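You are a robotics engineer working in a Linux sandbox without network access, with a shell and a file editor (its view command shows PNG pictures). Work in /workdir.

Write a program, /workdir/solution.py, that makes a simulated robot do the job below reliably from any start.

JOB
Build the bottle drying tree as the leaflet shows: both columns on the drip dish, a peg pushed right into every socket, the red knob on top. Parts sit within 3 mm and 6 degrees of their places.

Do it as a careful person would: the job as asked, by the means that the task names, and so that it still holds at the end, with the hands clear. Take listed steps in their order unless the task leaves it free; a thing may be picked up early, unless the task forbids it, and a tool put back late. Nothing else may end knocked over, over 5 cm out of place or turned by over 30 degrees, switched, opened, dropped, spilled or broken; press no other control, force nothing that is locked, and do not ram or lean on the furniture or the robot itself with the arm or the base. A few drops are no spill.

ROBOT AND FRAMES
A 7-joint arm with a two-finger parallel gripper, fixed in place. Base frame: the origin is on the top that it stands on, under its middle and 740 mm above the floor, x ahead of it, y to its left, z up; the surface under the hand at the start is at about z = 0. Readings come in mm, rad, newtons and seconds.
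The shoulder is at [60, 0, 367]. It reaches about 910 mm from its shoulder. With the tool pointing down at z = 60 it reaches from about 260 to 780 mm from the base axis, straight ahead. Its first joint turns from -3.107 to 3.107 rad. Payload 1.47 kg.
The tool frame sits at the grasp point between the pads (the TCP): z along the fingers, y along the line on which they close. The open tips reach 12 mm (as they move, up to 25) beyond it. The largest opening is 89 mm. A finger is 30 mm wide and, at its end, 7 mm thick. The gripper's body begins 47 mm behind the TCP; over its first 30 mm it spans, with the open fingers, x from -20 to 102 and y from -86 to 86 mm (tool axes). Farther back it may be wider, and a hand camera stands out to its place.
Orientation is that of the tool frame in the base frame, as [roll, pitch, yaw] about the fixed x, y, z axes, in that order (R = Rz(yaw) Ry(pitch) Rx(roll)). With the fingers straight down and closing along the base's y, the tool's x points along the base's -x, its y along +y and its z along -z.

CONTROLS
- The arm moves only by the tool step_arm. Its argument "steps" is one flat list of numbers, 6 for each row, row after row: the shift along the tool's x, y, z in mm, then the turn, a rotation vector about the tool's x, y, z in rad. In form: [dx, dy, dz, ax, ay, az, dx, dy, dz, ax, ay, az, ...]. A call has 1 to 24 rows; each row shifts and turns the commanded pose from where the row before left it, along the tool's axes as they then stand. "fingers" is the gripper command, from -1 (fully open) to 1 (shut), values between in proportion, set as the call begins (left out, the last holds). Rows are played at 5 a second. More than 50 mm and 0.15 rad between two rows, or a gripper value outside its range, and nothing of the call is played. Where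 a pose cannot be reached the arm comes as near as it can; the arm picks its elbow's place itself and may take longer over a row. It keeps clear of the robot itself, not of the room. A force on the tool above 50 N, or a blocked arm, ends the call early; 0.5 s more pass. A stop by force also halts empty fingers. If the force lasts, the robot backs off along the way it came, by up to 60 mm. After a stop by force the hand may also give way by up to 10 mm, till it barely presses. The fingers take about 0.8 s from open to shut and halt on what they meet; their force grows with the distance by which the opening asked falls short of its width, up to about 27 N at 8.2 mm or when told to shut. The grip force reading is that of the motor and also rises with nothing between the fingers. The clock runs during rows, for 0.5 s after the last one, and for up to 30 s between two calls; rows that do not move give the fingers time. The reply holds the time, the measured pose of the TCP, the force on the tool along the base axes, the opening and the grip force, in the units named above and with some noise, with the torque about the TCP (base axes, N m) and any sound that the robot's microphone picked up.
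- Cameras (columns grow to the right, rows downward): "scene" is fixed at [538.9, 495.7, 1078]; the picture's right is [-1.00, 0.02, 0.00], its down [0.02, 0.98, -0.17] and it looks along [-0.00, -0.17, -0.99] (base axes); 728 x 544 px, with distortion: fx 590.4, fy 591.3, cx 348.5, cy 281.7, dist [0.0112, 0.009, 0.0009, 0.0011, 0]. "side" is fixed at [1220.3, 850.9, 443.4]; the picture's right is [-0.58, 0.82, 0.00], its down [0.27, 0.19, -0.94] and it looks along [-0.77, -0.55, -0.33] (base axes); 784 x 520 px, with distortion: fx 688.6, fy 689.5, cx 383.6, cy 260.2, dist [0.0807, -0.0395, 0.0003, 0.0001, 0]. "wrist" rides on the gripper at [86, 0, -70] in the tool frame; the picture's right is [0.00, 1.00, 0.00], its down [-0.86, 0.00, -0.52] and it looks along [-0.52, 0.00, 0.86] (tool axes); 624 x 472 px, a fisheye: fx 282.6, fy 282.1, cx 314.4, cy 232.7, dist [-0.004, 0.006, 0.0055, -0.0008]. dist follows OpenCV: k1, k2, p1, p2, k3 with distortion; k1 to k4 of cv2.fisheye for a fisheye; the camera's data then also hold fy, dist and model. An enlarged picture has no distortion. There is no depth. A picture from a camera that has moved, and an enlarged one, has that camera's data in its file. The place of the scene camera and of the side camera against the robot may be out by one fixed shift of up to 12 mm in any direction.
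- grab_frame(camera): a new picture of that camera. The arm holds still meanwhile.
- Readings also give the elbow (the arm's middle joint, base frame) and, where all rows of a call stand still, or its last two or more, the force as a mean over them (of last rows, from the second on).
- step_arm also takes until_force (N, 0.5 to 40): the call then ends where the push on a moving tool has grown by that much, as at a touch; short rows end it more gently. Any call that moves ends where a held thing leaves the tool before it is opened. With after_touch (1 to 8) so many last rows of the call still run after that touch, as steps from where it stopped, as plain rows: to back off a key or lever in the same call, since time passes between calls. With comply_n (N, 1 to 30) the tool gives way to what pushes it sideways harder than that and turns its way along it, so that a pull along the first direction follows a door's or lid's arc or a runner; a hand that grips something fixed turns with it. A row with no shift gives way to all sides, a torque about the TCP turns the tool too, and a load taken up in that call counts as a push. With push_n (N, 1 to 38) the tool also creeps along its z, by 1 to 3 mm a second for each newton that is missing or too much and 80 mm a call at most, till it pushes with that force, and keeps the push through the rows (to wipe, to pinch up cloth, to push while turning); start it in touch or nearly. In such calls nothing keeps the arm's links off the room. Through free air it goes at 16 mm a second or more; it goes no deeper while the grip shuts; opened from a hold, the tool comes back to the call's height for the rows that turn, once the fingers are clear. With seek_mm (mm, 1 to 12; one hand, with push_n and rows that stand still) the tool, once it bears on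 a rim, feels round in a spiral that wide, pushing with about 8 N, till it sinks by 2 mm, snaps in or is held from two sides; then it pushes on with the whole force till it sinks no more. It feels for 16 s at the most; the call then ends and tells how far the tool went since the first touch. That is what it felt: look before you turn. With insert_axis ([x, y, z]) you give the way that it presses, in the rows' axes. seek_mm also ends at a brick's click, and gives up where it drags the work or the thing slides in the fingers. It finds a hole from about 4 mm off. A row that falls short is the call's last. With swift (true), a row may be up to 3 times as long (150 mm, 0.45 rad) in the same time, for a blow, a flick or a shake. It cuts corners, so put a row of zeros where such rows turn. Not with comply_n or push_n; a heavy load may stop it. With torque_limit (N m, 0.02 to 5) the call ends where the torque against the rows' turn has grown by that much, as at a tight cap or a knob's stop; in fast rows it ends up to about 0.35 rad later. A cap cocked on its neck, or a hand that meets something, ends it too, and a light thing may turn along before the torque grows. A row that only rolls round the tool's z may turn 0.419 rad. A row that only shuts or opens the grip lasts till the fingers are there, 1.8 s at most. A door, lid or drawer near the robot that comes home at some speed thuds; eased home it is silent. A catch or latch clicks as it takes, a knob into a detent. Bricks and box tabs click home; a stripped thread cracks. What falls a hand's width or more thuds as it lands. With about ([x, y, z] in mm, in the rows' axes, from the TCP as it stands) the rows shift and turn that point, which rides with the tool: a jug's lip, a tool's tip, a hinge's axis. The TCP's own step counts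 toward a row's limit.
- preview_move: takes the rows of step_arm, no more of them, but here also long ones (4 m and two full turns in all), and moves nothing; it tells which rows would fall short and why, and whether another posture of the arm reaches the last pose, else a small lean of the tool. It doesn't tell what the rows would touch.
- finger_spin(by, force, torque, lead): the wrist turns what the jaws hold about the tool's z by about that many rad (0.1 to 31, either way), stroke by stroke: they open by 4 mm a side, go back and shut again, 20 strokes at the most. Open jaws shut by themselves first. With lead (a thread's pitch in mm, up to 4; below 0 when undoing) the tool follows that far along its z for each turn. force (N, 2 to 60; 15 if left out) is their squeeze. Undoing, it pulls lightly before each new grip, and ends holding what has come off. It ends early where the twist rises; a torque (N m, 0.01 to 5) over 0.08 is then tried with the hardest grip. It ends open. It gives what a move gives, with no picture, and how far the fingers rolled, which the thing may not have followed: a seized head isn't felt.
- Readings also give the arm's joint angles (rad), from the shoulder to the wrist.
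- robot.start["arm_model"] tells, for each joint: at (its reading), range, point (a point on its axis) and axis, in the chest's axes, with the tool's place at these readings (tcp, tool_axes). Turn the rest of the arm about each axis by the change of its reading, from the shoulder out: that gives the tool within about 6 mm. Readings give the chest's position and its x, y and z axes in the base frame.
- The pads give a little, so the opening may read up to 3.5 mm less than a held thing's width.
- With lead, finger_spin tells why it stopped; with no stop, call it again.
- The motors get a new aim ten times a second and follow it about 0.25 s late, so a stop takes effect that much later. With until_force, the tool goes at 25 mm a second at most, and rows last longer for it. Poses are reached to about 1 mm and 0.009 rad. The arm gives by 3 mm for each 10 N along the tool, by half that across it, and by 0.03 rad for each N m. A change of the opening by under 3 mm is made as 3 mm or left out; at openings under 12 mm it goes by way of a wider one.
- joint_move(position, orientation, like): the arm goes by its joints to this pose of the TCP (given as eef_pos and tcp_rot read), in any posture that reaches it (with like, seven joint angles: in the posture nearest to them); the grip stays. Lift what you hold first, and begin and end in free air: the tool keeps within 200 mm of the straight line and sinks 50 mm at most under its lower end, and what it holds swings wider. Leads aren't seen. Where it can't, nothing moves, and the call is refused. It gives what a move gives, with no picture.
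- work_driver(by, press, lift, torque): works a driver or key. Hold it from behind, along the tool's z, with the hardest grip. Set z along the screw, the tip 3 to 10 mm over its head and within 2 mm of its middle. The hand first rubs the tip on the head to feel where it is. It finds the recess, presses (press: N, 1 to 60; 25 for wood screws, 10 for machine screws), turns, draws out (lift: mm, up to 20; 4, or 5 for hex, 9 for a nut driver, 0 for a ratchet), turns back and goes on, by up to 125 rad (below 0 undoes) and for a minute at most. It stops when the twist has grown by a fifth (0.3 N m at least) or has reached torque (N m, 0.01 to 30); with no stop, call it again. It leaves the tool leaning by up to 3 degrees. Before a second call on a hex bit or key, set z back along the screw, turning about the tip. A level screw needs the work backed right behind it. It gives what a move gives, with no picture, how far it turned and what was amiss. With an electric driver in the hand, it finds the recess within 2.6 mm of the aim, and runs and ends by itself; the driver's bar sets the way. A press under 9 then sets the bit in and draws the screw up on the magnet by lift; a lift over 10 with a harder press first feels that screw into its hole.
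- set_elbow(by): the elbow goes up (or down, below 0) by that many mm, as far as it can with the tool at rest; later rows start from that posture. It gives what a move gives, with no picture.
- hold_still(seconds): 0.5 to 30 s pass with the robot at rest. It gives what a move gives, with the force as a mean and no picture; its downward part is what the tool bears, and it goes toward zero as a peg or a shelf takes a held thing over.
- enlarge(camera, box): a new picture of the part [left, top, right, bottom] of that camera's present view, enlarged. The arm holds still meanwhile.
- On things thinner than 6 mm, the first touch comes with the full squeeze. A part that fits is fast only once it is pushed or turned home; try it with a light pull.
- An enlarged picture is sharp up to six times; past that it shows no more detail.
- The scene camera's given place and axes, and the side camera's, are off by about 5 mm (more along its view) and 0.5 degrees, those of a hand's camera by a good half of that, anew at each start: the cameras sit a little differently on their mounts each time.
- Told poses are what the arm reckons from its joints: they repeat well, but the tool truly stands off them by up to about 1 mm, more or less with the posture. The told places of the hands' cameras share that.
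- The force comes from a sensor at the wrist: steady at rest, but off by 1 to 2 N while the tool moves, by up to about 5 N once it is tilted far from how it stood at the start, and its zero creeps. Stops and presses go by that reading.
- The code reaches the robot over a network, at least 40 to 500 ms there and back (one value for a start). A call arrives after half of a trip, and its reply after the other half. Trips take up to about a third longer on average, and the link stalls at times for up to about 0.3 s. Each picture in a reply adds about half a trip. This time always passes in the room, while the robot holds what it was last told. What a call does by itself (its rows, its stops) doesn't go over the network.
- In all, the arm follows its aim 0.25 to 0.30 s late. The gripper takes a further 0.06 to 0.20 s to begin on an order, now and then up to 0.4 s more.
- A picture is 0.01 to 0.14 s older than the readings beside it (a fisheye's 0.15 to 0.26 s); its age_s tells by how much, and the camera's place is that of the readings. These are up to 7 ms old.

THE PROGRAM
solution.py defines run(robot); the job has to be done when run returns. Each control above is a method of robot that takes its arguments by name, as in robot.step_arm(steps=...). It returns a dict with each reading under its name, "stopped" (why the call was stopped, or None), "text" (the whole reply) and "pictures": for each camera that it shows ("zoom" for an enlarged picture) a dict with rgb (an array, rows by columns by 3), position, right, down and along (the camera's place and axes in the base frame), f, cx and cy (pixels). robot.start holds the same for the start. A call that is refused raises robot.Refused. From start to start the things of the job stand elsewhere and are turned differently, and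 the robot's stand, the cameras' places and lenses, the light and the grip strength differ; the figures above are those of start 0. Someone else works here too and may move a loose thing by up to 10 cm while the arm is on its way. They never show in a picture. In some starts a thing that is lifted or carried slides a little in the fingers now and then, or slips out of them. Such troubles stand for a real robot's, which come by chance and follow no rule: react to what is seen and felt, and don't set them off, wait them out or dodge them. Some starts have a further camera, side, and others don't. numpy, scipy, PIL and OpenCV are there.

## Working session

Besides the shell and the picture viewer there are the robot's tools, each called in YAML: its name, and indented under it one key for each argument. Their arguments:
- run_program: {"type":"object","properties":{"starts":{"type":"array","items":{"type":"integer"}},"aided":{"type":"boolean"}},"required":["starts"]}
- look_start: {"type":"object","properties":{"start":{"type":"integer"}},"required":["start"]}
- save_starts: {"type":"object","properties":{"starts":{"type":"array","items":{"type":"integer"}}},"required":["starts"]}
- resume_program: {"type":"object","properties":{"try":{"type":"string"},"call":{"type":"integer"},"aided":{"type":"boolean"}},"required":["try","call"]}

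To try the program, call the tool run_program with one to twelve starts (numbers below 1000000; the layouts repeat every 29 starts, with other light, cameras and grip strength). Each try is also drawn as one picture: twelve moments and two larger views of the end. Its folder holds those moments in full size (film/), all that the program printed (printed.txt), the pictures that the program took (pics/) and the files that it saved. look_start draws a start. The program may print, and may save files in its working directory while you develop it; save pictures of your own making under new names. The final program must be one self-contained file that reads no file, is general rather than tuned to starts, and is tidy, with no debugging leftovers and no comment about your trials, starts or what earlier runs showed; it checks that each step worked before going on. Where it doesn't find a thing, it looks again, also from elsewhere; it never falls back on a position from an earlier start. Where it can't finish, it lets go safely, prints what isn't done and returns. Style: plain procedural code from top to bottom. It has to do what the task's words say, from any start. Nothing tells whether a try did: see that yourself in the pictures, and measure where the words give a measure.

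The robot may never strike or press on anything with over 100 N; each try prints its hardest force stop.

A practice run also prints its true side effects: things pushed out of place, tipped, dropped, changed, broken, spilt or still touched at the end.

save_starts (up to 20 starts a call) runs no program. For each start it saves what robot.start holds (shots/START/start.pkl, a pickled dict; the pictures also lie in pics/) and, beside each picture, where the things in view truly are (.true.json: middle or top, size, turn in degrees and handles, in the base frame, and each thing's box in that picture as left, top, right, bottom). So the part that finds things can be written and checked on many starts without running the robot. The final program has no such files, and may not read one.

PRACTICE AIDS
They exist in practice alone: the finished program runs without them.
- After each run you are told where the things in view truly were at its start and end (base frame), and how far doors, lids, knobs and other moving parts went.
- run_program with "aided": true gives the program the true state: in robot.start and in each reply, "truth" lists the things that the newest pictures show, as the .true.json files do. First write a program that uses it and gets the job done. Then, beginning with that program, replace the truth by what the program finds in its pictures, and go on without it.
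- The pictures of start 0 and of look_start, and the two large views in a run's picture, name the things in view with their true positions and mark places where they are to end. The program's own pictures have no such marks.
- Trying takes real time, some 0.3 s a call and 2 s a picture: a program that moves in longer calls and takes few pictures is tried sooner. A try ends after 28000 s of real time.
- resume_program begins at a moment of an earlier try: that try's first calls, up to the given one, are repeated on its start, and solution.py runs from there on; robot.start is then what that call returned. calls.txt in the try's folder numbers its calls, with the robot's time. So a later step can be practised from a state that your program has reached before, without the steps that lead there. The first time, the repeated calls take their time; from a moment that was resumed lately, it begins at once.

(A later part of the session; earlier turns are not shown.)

View /workdir/pics/m_scene_0.png

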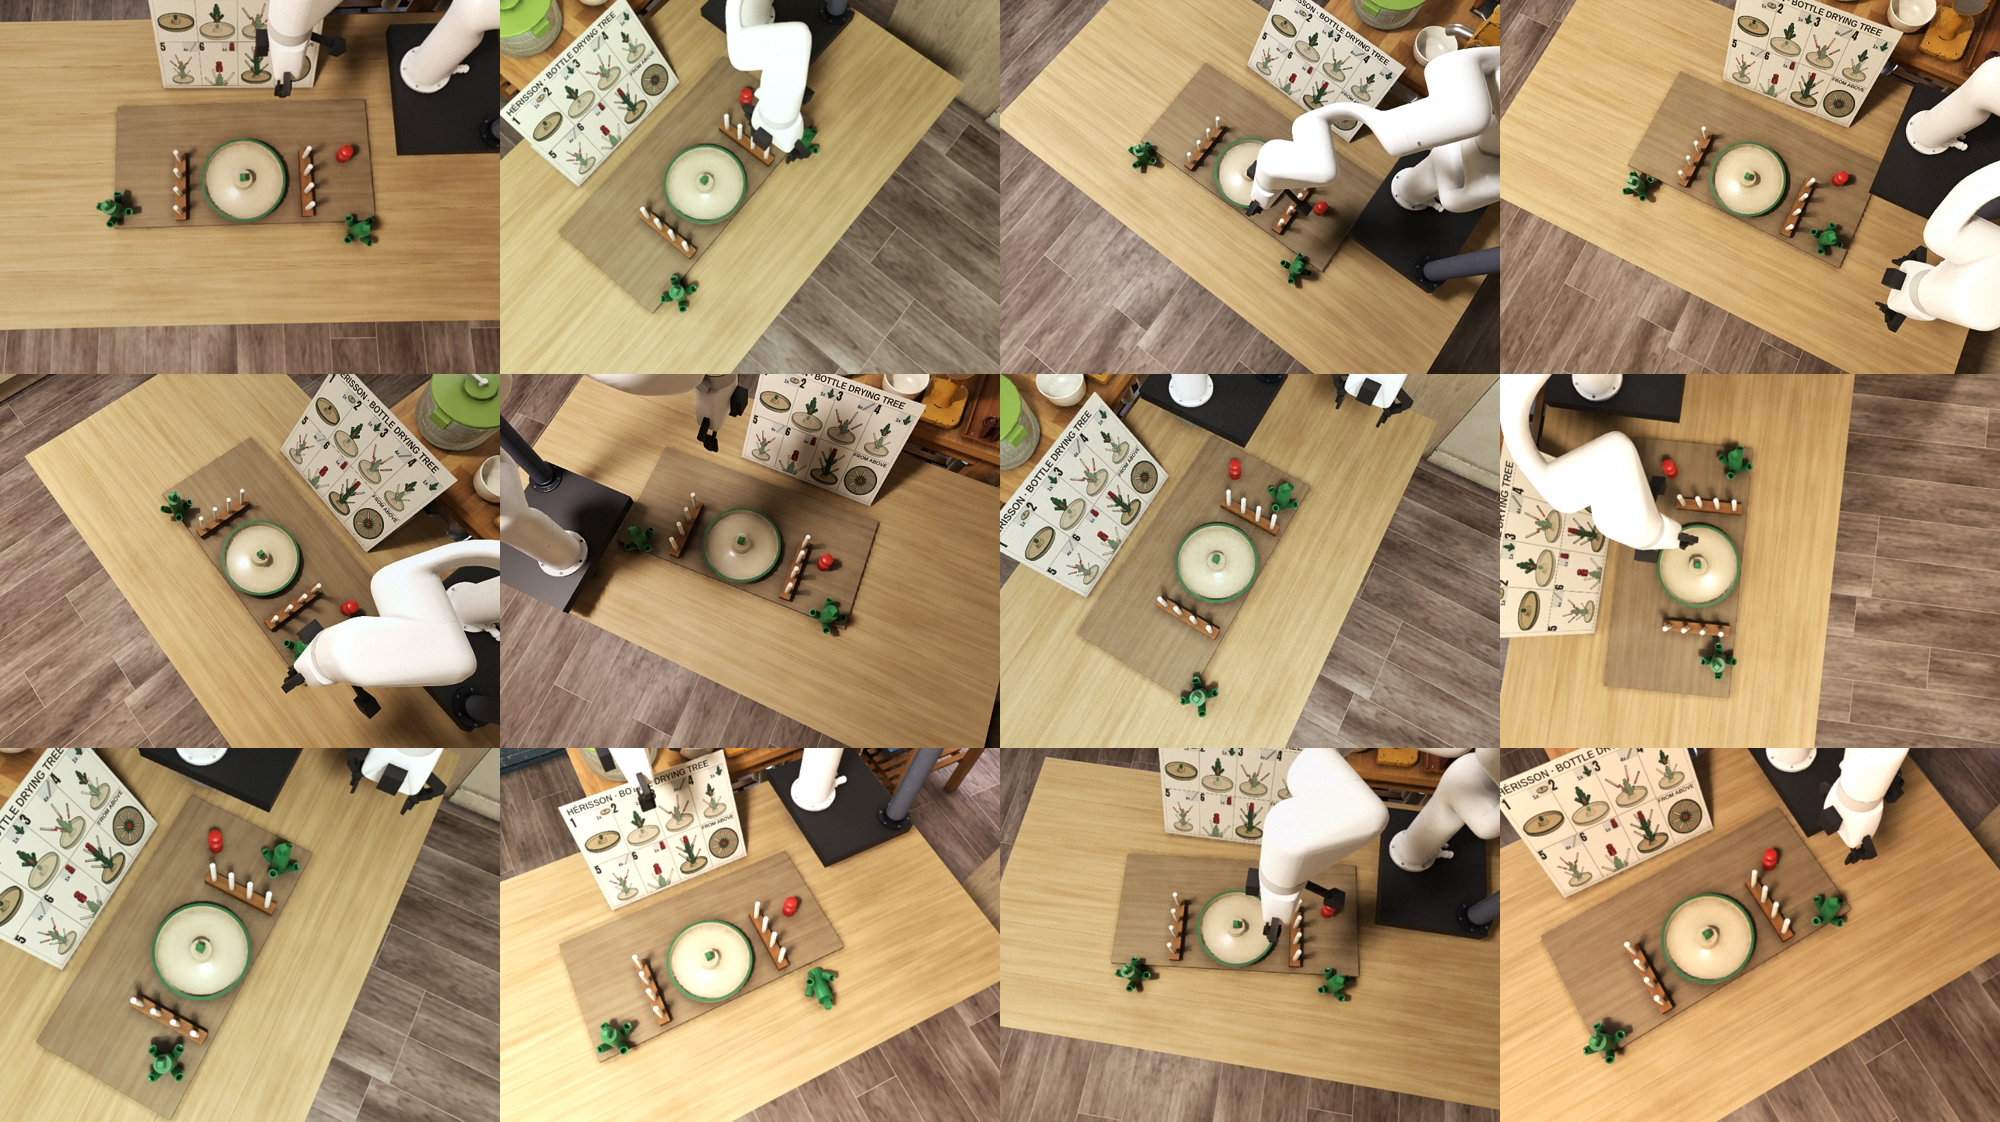

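View /workdir/pics/m_side_1.png

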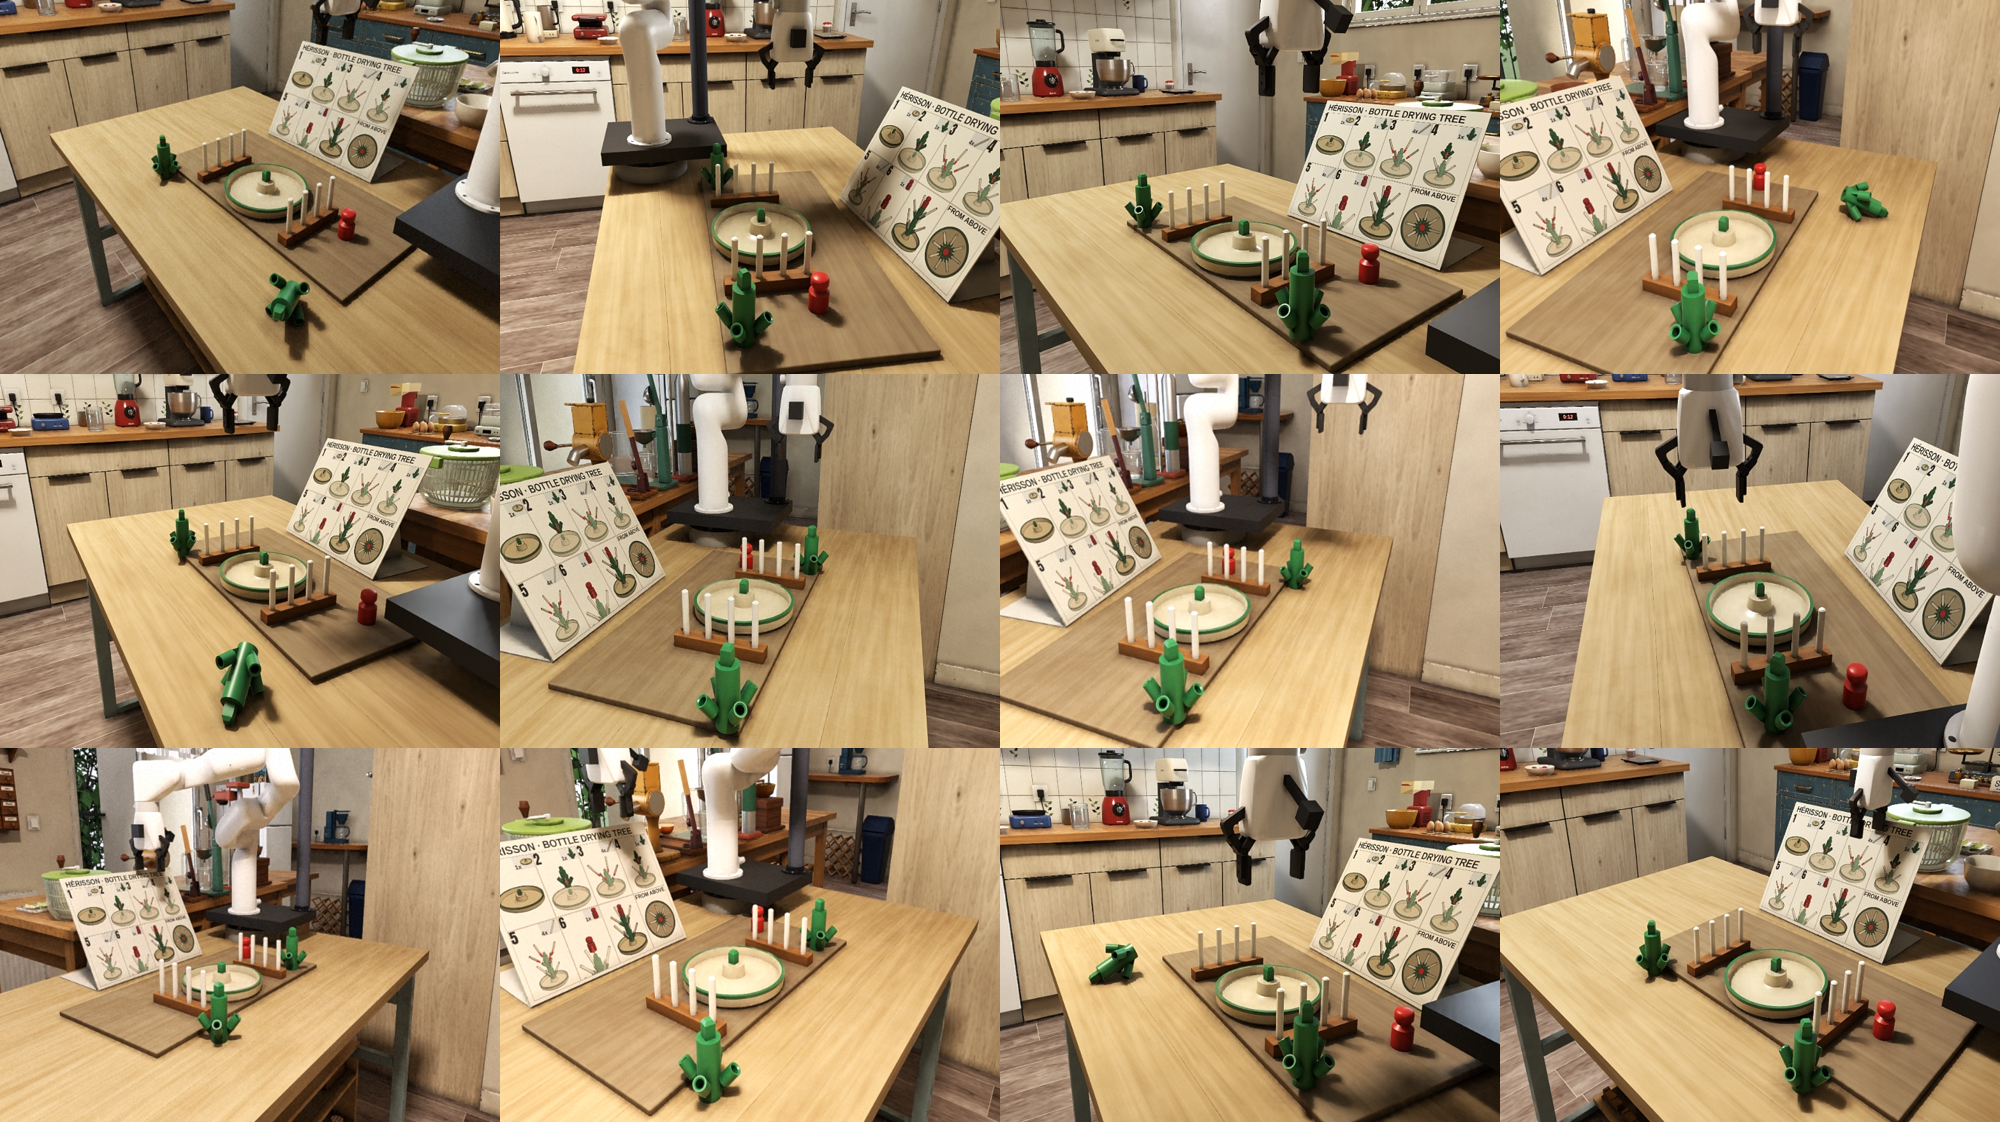

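```bash
cd /workdir; cat > solution.py <<'E'
import numpy as np
def run(robot):
    for cam,box in [('side',[0,110,290,345]),('side',[110,355,240,490]),('side',[270,270,380,350]),('side',[350,220,460,310]),('side',[180,280,320,410]),('scene',[130,265,205,340]),('scene',[485,300,560,375]),('scene',[320,230,390,300]),('wrist',[385,170,465,250]),('wrist',[0,50,260,400])]:
        r=robot.enlarge(camera=cam,box=box)
        p=r['pictures']['zoom']
        print({k:(v if k!='rgb' else v.shape) for k,v in p.items()})
        print(r['text'])
E
```

```text
(no output)
```

run_program:
  starts: [0]
  aided: true

```text
start 0: the program ran to its end; ended at 2 s after 10 calls; force stops 0; side effects: none; picture: runs/003_start0/film.png
truly, at the start (base frame, mm): drip dish middle [532.0, 263.0, 45.0], turned -179.0 degrees; green column middle [861.0, 337.0, 70.0], turned 78.0 degrees; white peg middle [696.0, 345.0, 62.0], turned -179.0 degrees; white peg middle [696.0, 299.0, 62.0], turned -179.0 degrees; white peg middle [697.0, 253.0, 62.0], turned -179.0 degrees; white peg middle [697.0, 207.0, 62.0], turned -179.0 degrees; green column middle [242.0, 403.0, 58.0], turned 38.0 degrees; white peg middle [366.0, 342.0, 62.0], turned -179.0 degrees; white peg middle [366.0, 296.0, 62.0], turned -179.0 degrees; white peg middle [367.0, 250.0, 62.0], turned -179.0 degrees; white peg middle [367.0, 204.0, 62.0], turned -179.0 degrees; red top knob middle [263.0, 200.0, 43.0], turned -68.0 degrees; leaflet middle [538.0, -105.0, 133.0], turned 179.0 degrees; tree board middle [532.0, 208.0, 17.0], turned -179.0 degrees
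truly, at the end (base frame, mm): drip dish middle [532.0, 263.0, 45.0], turned -179.0 degrees; green column middle [861.0, 337.0, 70.0], turned 78.0 degrees; white peg middle [696.0, 345.0, 62.0], turned -179.0 degrees; white peg middle [696.0, 299.0, 62.0], turned -179.0 degrees; white peg middle [697.0, 253.0, 62.0], turned -179.0 degrees; white peg middle [697.0, 207.0, 62.0], turned -179.0 degrees; green column middle [242.0, 403.0, 58.0], turned 38.0 degrees; white peg middle [366.0, 342.0, 62.0], turned -179.0 degrees; white peg middle [366.0, 296.0, 62.0], turned -179.0 degrees; white peg middle [367.0, 250.0, 62.0], turned -179.0 degrees; white peg middle [367.0, 204.0, 62.0], turned -179.0 degrees; red top knob middle [263.0, 200.0, 43.0], turned -68.0 degrees; leaflet middle [538.0, -105.0, 133.0], turned 179.0 degrees; tree board middle [532.0, 208.0, 17.0], turned -179.0 degrees
)}
3.90 times; it has an f, cx and cy of its own
{'position': array([1220.3,  850.9,  443.4]), 'right': array([-0.5794,  0.8151,  0.    ]), 'down': array([ 0.268 ,  0.1905, -0.9444]), 'along': array([-0.7697, -0.5472, -0.3288]), 'f': 4491.4, 'cx': 773.4, 'cy': -63.6, 'age_s': 0.073, 'rgb': (521, 784, 3)}
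6.52 times; it has an f, cx and cy of its own
{'position': array([1220.3,  850.9,  443.4]), 'right': array([-0.5794,  0.8151,  0.    ]), 'down': array([ 0.268 ,  0.1905, -0.9444]), 'along': array([-0.7697, -0.5472, -0.3288]), 'f': 3988.8, 'cx': 268.2, 'cy': 232.5, 'age_s': 0.083, 'rgb': (521, 784, 3)}
5.79 times; it has an f, cx and cy of its own
{'position': array([1220.3,  850.9,  443.4]), 'right': array([-0.5794,  0.8151,  0.    ]), 'down': array([ 0.268 ,  0.1905, -0.9444]), 'along': array([-0.7697, -0.5472, -0.3288]), 'f': 2772.5, 'cx': 926.5, 'cy': -79.1, 'age_s': 0.079, 'rgb': (521, 784, 3)}
4.03 times; it has an f, cx and cy of its own
{'position': array([ 538.9,  495.7, 1078. ]), 'right': array([-0.9997,  0.0248,  0.    ]), 'down': array([ 0.0244,  0.985 , -0.1705]), 'along': array([-0.0042, -0.1705, -0.9853]), 'f': 4280.1, 'cx': 1675.7, 'cy': 121.2, 'age_s': 0.082, 'rgb': (543, 728, 3)}
7.25 times; it has an f, cx and cy of its own
{'position': array([ 538.9,  495.7, 1078. ]), 'right': array([-0.9997,  0.0248,  0.    ]), 'down': array([ 0.0244,  0.985 , -0.1705]), 'along': array([-0.0042, -0.1705, -0.9853]), 'f': 4284.9, 'cx': -895.6, 'cy': -131.7, 'age_s': 0.082, 'rgb': (543, 728, 3)}
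7.26 times; it has an f, cx and cy of its own
{'position': array([ 538.9,  495.7, 1078. ]), 'right': array([-0.9997,  0.0248,  0.    ]), 'down': array([ 0.0244,  0.985 , -0.1705]), 'along': array([-0.0042, -0.1705, -0.9853]), 'f': 4580.4, 'cx': 313.5, 'cy': 400.7, 'age_s': 0.082, 'rgb': (543, 728, 3)}
7.76 times; it has an f, cx and cy of its own
{'position': array([366. ,  99.7, 385.7]), 'right': array([-7.e-04,  1.e+00,  0.e+00]), 'down': array([8.562e-01, 6.000e-04, 5.167e-01]), 'along': array([ 5.167e-01,  4.000e-04, -8.562e-01]), 'f': 1802.4, 'cx': -460.4, 'cy': 476.4, 'age_s': 0.208, 'rgb': (624, 624, 3)}
6.38 times; it has an f, cx and cy of its own
{'position': array([366. ,  99.7, 385.7]), 'right': array([-7.e-04,  1.e+00,  0.e+00]), 'down': array([8.562e-01, 6.000e-04, 5.167e-01]), 'along': array([ 5.167e-01,  4.000e-04, -8.562e-01]), 'f': 145.5, 'cx': 311.8, 'cy': 311.8, 'age_s': 0.228, 'rgb': (624, 624, 3)}
0.51 times; it has an f, cx and cy of its own
```

```bash
cd /workdir; ls -R runs/003_start0; cat runs/003_start0/calls.txt
```

```text
runs/003_start0:
calls.txt
film
film.png
pics
printed.txt
solution.py

runs/003_start0/film:
00_0s.png
01_0s.png
02_0s.png
03_0s.png
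04_0s.png
05_0s.png
06_2s.png
07_2s.png
08_2s.png
09_2s.png
10_2s.png
11_2s.png

runs/003_start0/pics:
000_scene.json
000_scene.png
000_side.json
000_side.png
000_wrist.json
000_wrist.png
001_zoom.json
001_zoom.png
002_zoom.json
002_zoom.png
003_zoom.json
003_zoom.png
004_zoom.json
004_zoom.png
005_zoom.json
005_zoom.png
006_zoom.json
006_zoom.png
007_zoom.json
007_zoom.png
008_zoom.json
008_zoom.png
009_zoom.json
009_zoom.png
010_zoom.json
010_zoom.png
1 0.1 s enlarge
2 0.3 s enlarge
3 0.6 s enlarge
4 0.8 s enlarge
5 1.0 s enlarge
6 1.2 s enlarge
7 1.4 s enlarge
8 1.6 s enlarge
9 1.8 s enlarge
10 2.0 s enlarge
```

View /workdir/runs/003_start0/pics/001_zoom.png

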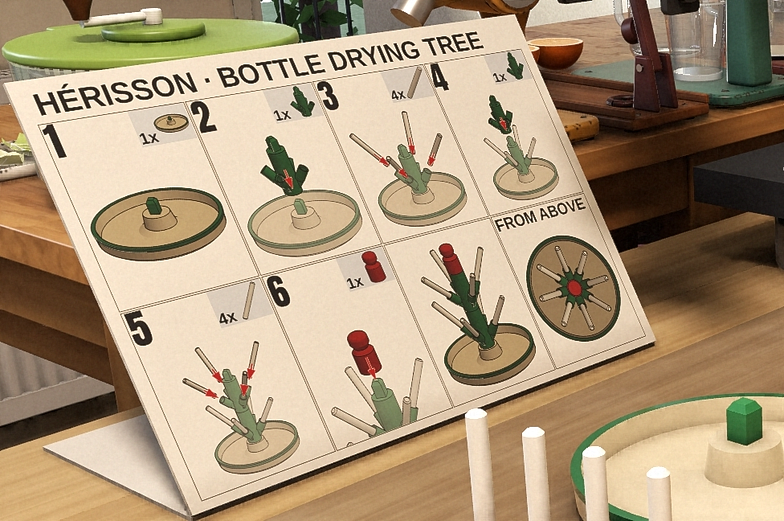

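```bash
cd /workdir; cat > mont.py <<'E'
import sys
from PIL import Image
out=sys.argv[1]; cols=int(sys.argv[2]); w=int(sys.argv[3]); fs=sys.argv[4:]
ims=[Image.open(f).convert('RGB') for f in fs]
ims=[im.resize((w,int(im.height*w/im.width)),Image.LANCZOS) for im in ims]
h=max(i.height for i in ims)
rows=(len(ims)+cols-1)//cols
W=Image.new('RGB',(cols*w,rows*h))
for i,im in enumerate(ims): W.paste(im,((i%cols)*w,(i//cols)*h))
W.save(out)
E
cd runs/003_start0/pics; python3 /workdir/mont.py /workdir/pics/a.png 3 620 00[2346789]_zoom.png
```

```text
(no output)
```

View /workdir/pics/a.png

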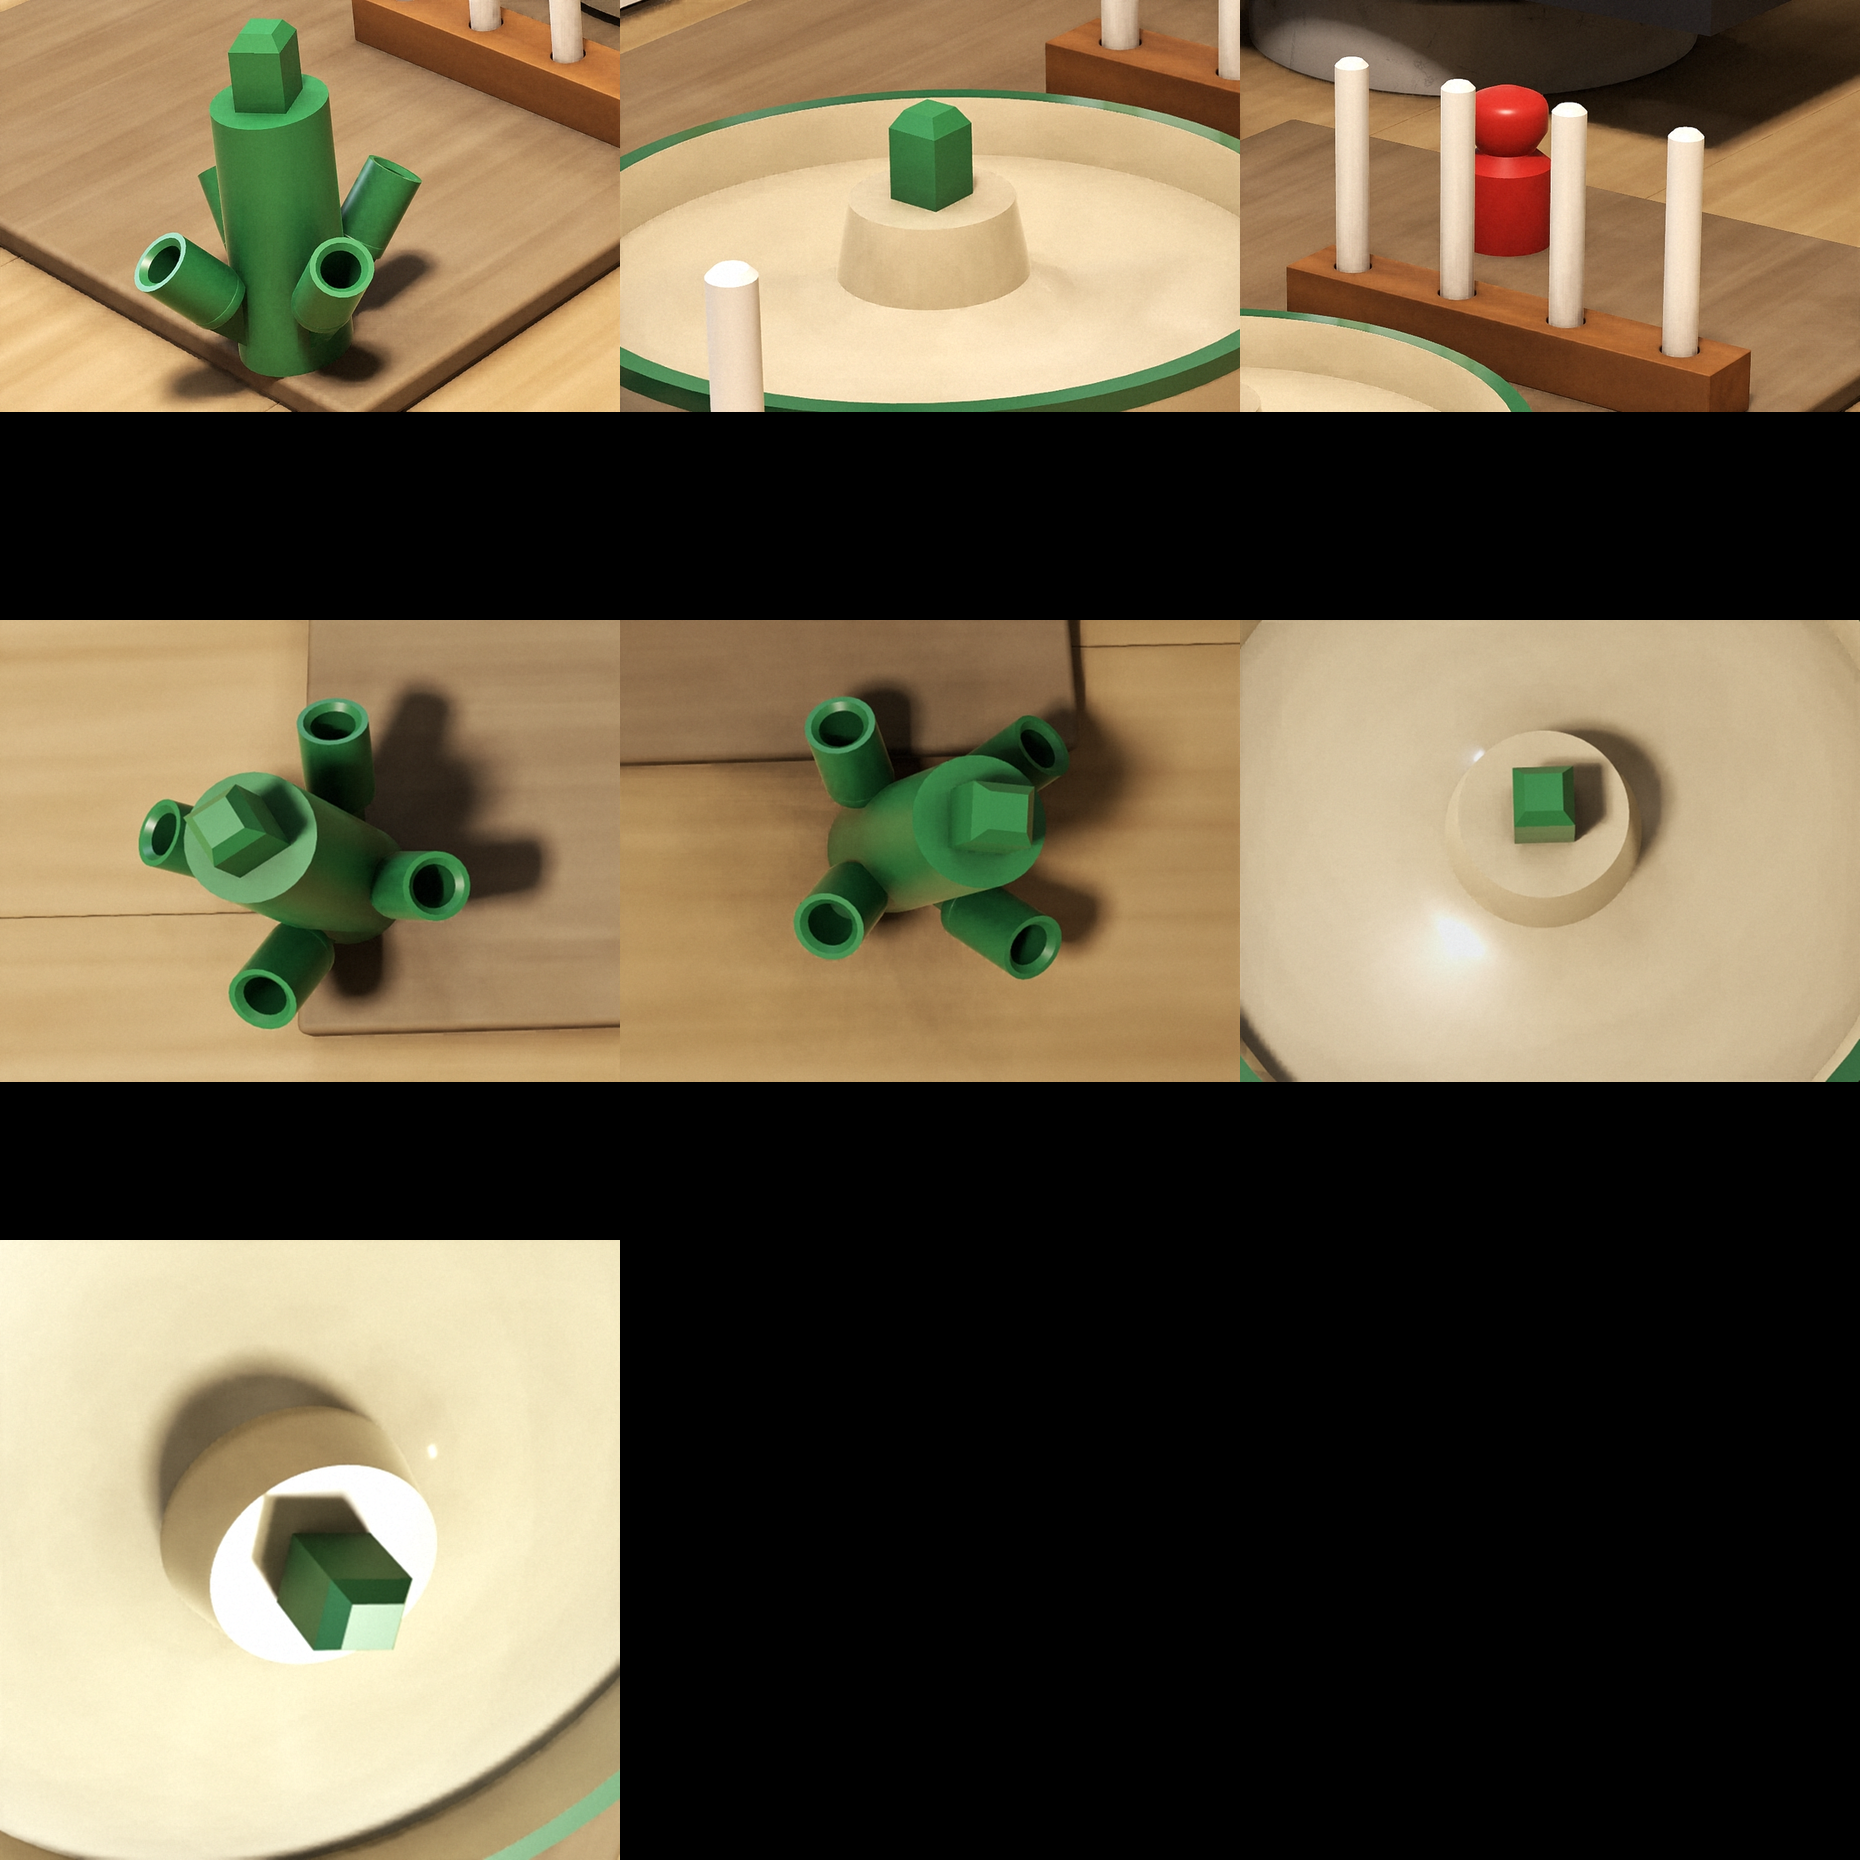

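```bash
cd /workdir; cat > kin0.py <<'E'
import pickle, numpy as np
from scipy.spatial.transform import Rotation as Rot
np.set_printoptions(precision=2,suppress=True,linewidth=150)
for s in [0,1,5,13,22]:
    d=pickle.load(open(f'shots/{s}/start.pkl','rb'))
    m=d['arm_model']
    P=np.array(m['point']);A=np.array(m['axis']);q=np.array(m['at'])
    tcp=np.array(m['tcp']);T=np.array(m['tool_axes'])
    # unwind to zero
    P=P.copy();A=A.copy();T=T.T.copy()
    for i in range(7):
        R=Rot.from_rotvec(-q[i]*A[i]/np.linalg.norm(A[i])).as_matrix()
        for j in range(i+1,7):
            P[j]=P[i]+R@(P[j]-P[i]);A[j]=R@A[j]
        tcp=P[i]+R@(tcp-P[i]);T=R@T
    print(s,q,d['elbow'])
    if s in(0,22): print(P,A,tcp,T,sep='\n')
E
python3 kin0.py
cat > base.py <<'E'
import math, time
import numpy as np
import cv2
from scipy.spatial.transform import Rotation as Rot
np.set_printoptions(precision=2,suppress=True,linewidth=160)
S={}
def upd(r):
    S['r']=r
    if 'eef_pos' in r:
        S['p']=np.array(r['eef_pos'],float); S['R']=Rot.from_euler('xyz',r['tcp_rot']).as_matrix()
    return r
def rows_to(p0,R0,p,R,lin=45.,ang=0.14):
    rv=Rot.from_matrix(R0.T@R).as_rotvec()
    n=max(1,math.ceil(np.linalg.norm(p-p0)/lin),math.ceil(np.linalg.norm(rv)/ang))
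    out=[];Rc=R0
    dR=Rot.from_rotvec(rv/n).as_matrix()
    for i in range(n):
        out.append(list(Rc.T@(p-p0)/n)+list(rv/n)); Rc=Rc@dR
    return out
def go(robot,p,R=None,lin=45.,ang=.14,**kw):
    if R is None: R=S['R']
    rows=rows_to(S['p'],S['R'],np.array(p,float),R,lin,ang)
    for i in range(0,len(rows),24):
        r=upd(robot.step_arm(steps=[float(x) for row in rows[i:i+24] for x in row],**kw))
        if r['stopped']: print('STOP',r['stopped']); break
    return r
def Rz(a): return Rot.from_euler('z',a).as_matrix()
def Ry(a): return Rot.from_euler('y',a).as_matrix()
DOWN=np.diag([-1.,1,-1])
def tool(yaw,tilt=0.):
    return Rz(yaw)@Ry(-tilt)@DOWN
def show(tag=''):
    r=S['r']; print(tag,'t',r['clock'],'p',S['p'],'F',r['wrist_force'],'T',r['ft_torque'],'op',r['opening'],'gf',r['gripper_force'],'q',np.array(r['joint angles']),r['stopped'])
E
cat base.py > solution.py; cat >> solution.py <<'E'
def run(robot):
    upd(robot.start)
    t=time.time()
    r=go(robot,[480,263,250],tool(0)); print(r['text'],list(r.keys()),list(r['pictures'])); print(time.time()-t)
    r=go(robot,[480,263,250],tool(0)); show()
    r=go(robot,[480,263,250],tool(0)); show()
    print(robot.preview_move(steps=[-400,0,0,0,0,0]))
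    print(robot.preview_move(steps=[-40,0,0,0,0,0]))
    t=time.time()
    r=upd(robot.joint_move(position=[500,263,200],orientation=[math.pi,0,math.pi+1.0])); print(r['text']); print(time.time()-t)
    r=upd(robot.step_arm(steps=[0]*6,fingers=0)); show()
    r=upd(robot.step_arm(steps=[0]*6,fingers=0.5)); show()
    r=upd(robot.step_arm(steps=[0]*6,fingers=1)); show()
    r=robot.grab_frame(camera='wrist'); print(r['text'],list(r))
    r=robot.hold_still(seconds=0.5); print(r['text'],list(r))
    r=robot.set_elbow(by=100); print(r['text'],list(r))
E
```

```text
0 [ 1.6  -0.62 -1.17  2.25 -0.61  1.23 -2.4 ] [112.9, -152.1, 617.2]
[[ 60.     0.     0.  ]
 [ 60.     0.     0.  ]
 [ 60.03  -0.   293.04]
 [112.51  -0.03 293.04]
 [ 34.99   0.01 635.55]
 [ 34.99   0.01 635.55]
 [-41.01  -0.04 732.51]]
[[ 0.  0.  1.]
 [ 0.  1.  0.]
 [-0. -0.  1.]
 [-0.  1. -0.]
 [-0.  0.  1.]
 [-0.  1. -0.]
 [-0.  0.  1.]]
[-41.07  -0.11 882.31]
[[-1.  0. -0.]
 [-0. -1.  0.]
 [-0.  0.  1.]]
1 [ 0.66  0.06  0.13  1.95 -0.01  1.13 -2.35] [112.1, 49.0, 656.0]
5 [ 0.78 -0.02  0.09  2.03  0.    1.13 -2.27] [90.1, 36.0, 660.9]
13 [ 1.   -0.14  0.11  2.36  0.02  0.93 -2.04] [59.9, 10.9, 664.0]
22 [ 0.91  0.03  0.11  2.17 -0.    0.95 -2.12] [91.8, 50.8, 658.9]
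[[ 60.     0.     0.  ]
 [ 60.     0.     0.  ]
 [ 60.    -0.04 293.01]
 [112.54  -0.01 293.03]
 [ 35.02   0.02 635.44]
 [ 35.02   0.02 635.44]
 [-41.04   0.05 732.48]]
[[ 0.  0.  1.]
 [-0.  1.  0.]
 [-0. -0.  1.]
 [-0.  1. -0.]
 [-0.  0.  1.]
 [-0.  1. -0.]
 [-0.  0.  1.]]
[-41.06   0.1  882.28]
[[-1.  0. -0.]
 [-0. -1.  0.]
 [-0.  0.  1.]]
```

run_program:
  starts: [0]

```text
start 0: the program ran to its end; ended at 16 s after 12 calls; force stops 0; side effects: none; picture: runs/004_start0/film.png
truly, at the start (base frame, mm): drip dish middle [532.0, 263.0, 45.0], turned -179.0 degrees; green column middle [861.0, 337.0, 70.0], turned 78.0 degrees; white peg middle [696.0, 345.0, 62.0], turned -179.0 degrees; white peg middle [696.0, 299.0, 62.0], turned -179.0 degrees; white peg middle [697.0, 253.0, 62.0], turned -179.0 degrees; white peg middle [697.0, 207.0, 62.0], turned -179.0 degrees; green column middle [242.0, 403.0, 58.0], turned 38.0 degrees; white peg middle [366.0, 342.0, 62.0], turned -179.0 degrees; white peg middle [366.0, 296.0, 62.0], turned -179.0 degrees; white peg middle [367.0, 250.0, 62.0], turned -179.0 degrees; white peg middle [367.0, 204.0, 62.0], turned -179.0 degrees; red top knob middle [263.0, 200.0, 43.0], turned -68.0 degrees; leaflet middle [538.0, -105.0, 133.0], turned 179.0 degrees; tree board middle [532.0, 208.0, 17.0], turned -179.0 degrees
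truly, at the end (base frame, mm): drip dish middle [532.0, 263.0, 45.0], turned -179.0 degrees; green column middle [861.0, 337.0, 70.0], turned 78.0 degrees; white peg middle [696.0, 345.0, 62.0], turned -179.0 degrees; white peg middle [696.0, 299.0, 62.0], turned -179.0 degrees; white peg middle [697.0, 253.0, 62.0], turned -179.0 degrees; white peg middle [697.0, 207.0, 62.0], turned -179.0 degrees; green column middle [242.0, 403.0, 58.0], turned 38.0 degrees; white peg middle [366.0, 342.0, 62.0], turned -179.0 degrees; white peg middle [366.0, 296.0, 62.0], turned -179.0 degrees; white peg middle [367.0, 250.0, 62.0], turned -179.0 degrees; white peg middle [367.0, 204.0, 62.0], turned -179.0 degrees; red top knob middle [263.0, 200.0, 43.0], turned -68.0 degrees; tree board middle [532.0, 208.0, 17.0], turned -179.0 degrees; leaflet middle [538.0, -105.0, 133.0], turned 179.0 degrees
{'stopped': None, 'text': 'would fall short: row 1 (row 1: joint 1 at its end (1 is at the shoulder); short by 181.0 mm and 0.0 rad; no clear posture reaches the last pose from here)', 'would fall short': 'row 1 (row 1: joint 1 at its end (1 is at the shoulder); short by 181.0 mm and 0.0 rad; no clear posture reaches the last pose from here)', 'pictures': {}}
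{'stopped': None, 'text': 'every row is in reach', 'every row is in reach': '', 'pictures': {}}
clock: 9.5
eef_pos: [500.1, 262.6, 200.2]
tcp_rot: [3.14, 0.0, -2.138]
wrist_force: [0.1, 0.2, 0.2]
ft_torque: [-0.02, 0.01, 0.01]
opening: 88.8
gripper_force: 0.0
joint angles: [1.45, 0.525, -0.998, 2.012, 0.565, 0.909, 2.285]
elbow: [125.0, 165.3, 605.9]
chest position: [0.2, -0.1, 366.9]
chest axes: [[1.0, 0.0, 0.0], [0.0, 1.0, 0.0], [0.0, 0.0, 1.0]]
4.520366191864014
 t 11.1 p [500.  262.6 200.2] F [0.2, 0.3, 0.0] T [-0.04, 0.02, 0.01] op 44.9 gf 0.0 q [ 1.45  0.53 -1.    2.01  0.56  0.91  2.29] None
 t 12.3 p [500.  262.6 200.3] F [0.1, 0.0, 0.1] T [0.0, 0.01, 0.01] op 21.6 gf 0.0 q [ 1.45  0.53 -1.    2.01  0.56  0.91  2.29] None
 t 13.7 p [500.  262.6 200.2] F [0.1, 0.2, 0.1] T [-0.02, 0.01, 0.01] op 0.0 gf 21.4 q [ 1.45  0.53 -1.    2.01  0.56  0.91  2.29] None
taken ['stopped', 'text', 'taken', 'pictures']
clock: 15.0
eef_pos: [500.0, 262.6, 200.2]
tcp_rot: [3.14, 0.0, -2.138]
wrist_force: [0.2, 0.4, 0.0]
mean force: [0.1, 0.21, 0.13]
ft_torque: [-0.05, 0.03, 0.01]
opening: 0.0
gripper_force: 22.0
joint angles: [1.45, 0.525, -0.998, 2.012, 0.565, 0.909, 2.285]
elbow: [124.0, 165.0, 606.2]
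chest position: [0.2, -0.1, 366.9]
chest axes: [[1.0, 0.0, 0.0], [0.0, 1.0, 0.0], [0.0, 0.0, 1.0]] ['stopped', 'text', 'clock', 'eef_pos', 'tcp_rot', 'wrist_force', 'mean force', 'ft_torque', 'opening', 'gripper_force', 'joint angles', 'elbow', 'chest position', 'chest axes', 'pictures']
clock: 16.2
eef_pos: [500.0, 262.7, 200.2]
tcp_rot: [3.14, 0.0, -2.138]
wrist_force: [0.1, 0.2, -0.1]
ft_torque: [-0.03, 0.01, 0.0]
opening: 0.0
gripper_force: 21.8
joint angles: [1.243, 0.407, -0.754, 2.028, 0.374, 0.845, 2.414]
elbow: [143.0, 132.0, 620.9]
out of reach, approached as far as the arm can: row 1
chest position: [0.2, -0.1, 366.9]
chest axes: [[1.0, 0.0, 0.0], [0.0, 1.0, 0.0], [0.0, 0.0, 1.0]] ['stopped', 'text', 'clock', 'eef_pos', 'tcp_rot', 'wrist_force', 'ft_torque', 'opening', 'gripper_force', 'joint angles', 'elbow', 'out of reach, approached as far as the arm can', 'chest position', 'chest axes', 'pictures']
```

```bash
cd /workdir; head -24 runs/004_start0/printed.txt; ls runs/004_start0/pics; cat runs/004_start0/calls.txt
```

```text
clock: 1.5
eef_pos: [479.7, 263.1, 249.9]
tcp_rot: [-3.14, -0.002, -3.14]
wrist_force: [0.2, -0.1, 0.1]
ft_torque: [0.02, 0.03, 0.0]
opening: 88.8
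gripper_force: 0.1
joint angles: [2.552, -0.501, -1.864, 2.03, -0.565, 1.033, -2.178]
elbow: [216.0, -44.1, 617.0]
joints allow a turn about the tool's z of: [5.411, -1.047]
chest position: [0.2, -0.1, 366.9]
chest axes: [[1.0, 0.0001, 0.0], [-0.0001, 1.0, 0.0], [0.0, 0.0, 1.0]] ['stopped', 'text', 'clock', 'eef_pos', 'tcp_rot', 'wrist_force', 'ft_torque', 'opening', 'gripper_force', 'joint angles', 'elbow', "joints allow a turn about the tool's z of", 'chest position', 'chest axes', 'pictures'] []
1.0496337413787842
 t 2.4 p [480.6 262.9 249.7] F [0.0, 0.1, 0.2] T [-0.01, -0.01, 0.01] op 88.8 gf 0.1 q [ 2.55 -0.5  -1.86  2.03 -0.57  1.03 -2.18] None
 t 3.2 p [479.9 262.8 249.6] F [0.1, 0.2, 0.1] T [-0.02, 0.01, 0.0] op 88.8 gf 0.0 q [ 2.54 -0.5  -1.86  2.04 -0.57  1.03 -2.18] None
{'stopped': None, 'text': 'would fall short: row 1 (row 1: joint 1 at its end (1 is at the shoulder); short by 181.0 mm and 0.0 rad; no clear posture reaches the last pose from here)', 'would fall short': 'row 1 (row 1: joint 1 at its end (1 is at the shoulder); short by 181.0 mm and 0.0 rad; no clear posture reaches the last pose from here)', 'pictures': {}}
{'stopped': None, 'text': 'every row is in reach', 'every row is in reach': '', 'pictures': {}}
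clock: 9.5
eef_pos: [500.1, 262.6, 200.2]
tcp_rot: [3.14, 0.0, -2.138]
wrist_force: [0.1, 0.2, 0.2]
ft_torque: [-0.02, 0.01, 0.01]
opening: 88.8
gripper_force: 0.0
000_scene.json
000_scene.png
000_side.json
000_side.png
000_wrist.json
000_wrist.png
011_wrist.json
011_wrist.png
1 1.5 s step_arm
2 2.4 s step_arm
3 3.2 s step_arm
4 3.4 s preview_move
5 3.5 s preview_move
6 9.5 s joint_move
7 11.1 s step_arm
8 12.3 s step_arm
9 13.7 s step_arm
10 13.8 s grab_frame
11 15.0 s hold_still
12 16.2 s set_elbow
```

```bash
cd /workdir; cat > kin.py <<'E'
# ---------------------------------------------------------------- arm model
SHOULDER = np.array([60., 0., 367.])
Q_POINT = np.array([[0, 0, 0], [0, 0, 0], [0, 0, 293], [52.5, 0, 293], [-25, 0, 635.5], [-25, 0, 635.5],
                    [-101, 0, 732.5]]) + SHOULDER
Q_AXIS = np.array([[0., 0, 1], [0, 1, 0]] * 3 + [[0, 0, 1]])
Q_LOW = np.array([-3.054, -2.024, -3.054, -0.052, -3.054, -1.658, -3.054])
Q_HIGH = np.array([3.054, 2.059, 3.054, 3.159, 3.054, 3.106, 3.054])
def rot(axis, a):
    x, y, z = axis
    K = np.array([[0, -z, y], [z, 0, -x], [-y, x, 0.]])
    return np.eye(3) + math.sin(a) * K + (1 - math.cos(a)) * K @ K
def forward(q):
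    R, t = np.eye(3), np.zeros(3)
    pts, axes = [], []
    for a, c, u in zip(q, Q_POINT, Q_AXIS):
        pts.append(R @ c + t); axes.append(R @ u)
        Rn = R @ rot(u, a)
        t = pts[-1] - Rn @ c
        R = Rn
    return R @ (Q_POINT[6] + [0, 0, 149.8]) + t, R @ np.diag([-1., -1, 1]), np.array(pts), np.array(axes)
def inverse(p, R, q0=None):
    az = math.atan2(p[1], p[0] - 60)
    if q0 is None:
        q = np.array([az, 0.2, 0, 1.8, 0, 1.1, 0.])
        R0 = forward(q)[1]
        D = R0.T @ R
        q[6] = math.atan2(D[1, 0] - D[0, 1], D[0, 0] + D[1, 1])
    else: q = np.array(q0, float)
    for i in range(80):
        t, Rt, pts, axes = forward(q)
        e = np.r_[(p - t) / 300, Rot.from_matrix(R @ Rt.T).as_rotvec()]
        J = np.vstack([np.cross(axes, t - pts).T / 300, axes.T])
        Ji = J.T @ np.linalg.inv(J @ J.T + 1e-4 * np.eye(6))
        pull = np.zeros(7); pull[2] = -q[2] * 0.5 * (i < 40)
        dq = Ji @ e + (np.eye(7) - Ji @ J) @ pull
        dq *= min(1, 0.4 / max(abs(dq).max(), 1e-9))
        q = q + dq
        q[6] = (q[6] + math.pi) % (2 * math.pi) - math.pi
        if abs(dq).max() < 1e-3: break
    if abs(e).max() > 2e-3: return None
    return q
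E
cat > cam.py <<'E'
import pickle
def cam_now(name):
    c=dict(S['start']['pictures'][name])
    if name=='wrist':
        R0=S['R0'];p0=S['p0']
        M=S['R']@R0.T
        c['position']=S['p']+M@(c['position']-p0)
        for k in('right','down','along'): c[k]=M@c[k]
    return c
def proj(c,P):
    P=np.atleast_2d(P)-c['position']
    X=np.stack([P@c['right'],P@c['down'],P@c['along']],-1)
    m=c.get('model')
    if m=='fisheye':
        r=np.hypot(X[:,0],X[:,1])+1e-9; th=np.arctan2(r,X[:,2]); k=c['dist']
        td=th*(1+k[0]*th**2+k[1]*th**4+k[2]*th**6+k[3]*th**8)
        x=X[:,0]/r*td;y=X[:,1]/r*td
    else:
        x=X[:,0]/X[:,2];y=X[:,1]/X[:,2]
        if m:
            k=c['dist'];r2=x*x+y*y;g=1+k[0]*r2+k[1]*r2**2+k[4]*r2**3
            x,y=x*g+2*k[2]*x*y+k[3]*(r2+2*x*x),y*g+k[2]*(r2+2*y*y)+2*k[3]*x*y
    return np.stack([c['cx']+c['f']*x,c['cy']+c.get('fy',c['f'])*y],-1)
def shoot(robot,name,P,rad):
    c=cam_now(name)
    uv=proj(c,P)[0]; h=rad*c['f']/np.linalg.norm(np.array(P)-c['position'])
    H,W=c['rgb'].shape[:2]
    box=[max(0,uv[0]-h),max(0,uv[1]-h),min(W,uv[0]+h),min(H,uv[1]+h)]
    z=robot.enlarge(camera=name,box=[int(round(b)) for b in box])['pictures']['zoom']
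    z=dict(z); z['p']=S['p'].copy(); z['R']=S['R'].copy(); z['name']=name
    return z
def jm(robot,p,R):
    q=inverse(np.array(p,float),R)
    return upd(robot.joint_move(position=[float(x) for x in p],orientation=[float(x) for x in Rot.from_matrix(R).as_euler('xyz')],like=[float(x) for x in q]))
def init(robot):
    upd(robot.start); S['start']=robot.start; S['R0']=S['R'].copy(); S['p0']=S['p'].copy()
def still(robot,**kw):
    return upd(robot.step_arm(steps=[0]*6,**kw))
E
cat base.py kin.py cam.py > solution.py; cat >> solution.py <<'E'
def run(robot):
    init(robot)
    out={'dish':[],'col':[],'knob':[],'rack':[],'hand':[]}
    def view(key,P,rad,yaw,dist,tilt=0):
        R=tool(yaw,tilt)
        p=np.array(P)-R@(np.array([86,0,-70])+dist*np.array([-.52,0,.86]))
        if np.linalg.norm(Rot.from_matrix(R.T@S['R']).as_rotvec())>0.3 or not out[key]: jm(robot,p,R)
        else: go(robot,p,R)
        still(robot); show(key)
        out[key].append(shoot(robot,'wrist',P,rad))
    for yaw in [1.2,2.0,2.9,-2.3,-1.5,-0.6]:
        view('dish',[532,263,60],35,yaw,220)
    view('dish',[532,263,30],130,-.6,350)
    view('rack',[366,273,60],110,-.6,350)
    view('rack',[366,296,60],55,2.,270)
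    for yaw,tilt in [(2,0),(2.9,0),(-2.3,0),(-1.3,0),(-0.3,0),(-0.3,0.5)]:
        view('col',[242,403,62],72,yaw,290,tilt)
    view('knob',[263,200,43],45,-0.8,300,0)
    view('knob',[263,200,43],45,-1.5,300,0.5)
    out['hand'].append(robot.grab_frame(camera='wrist')['pictures']['wrist'])
    pickle.dump(out,open('views.pkl','wb'))
E
```

```text
(no output)
```

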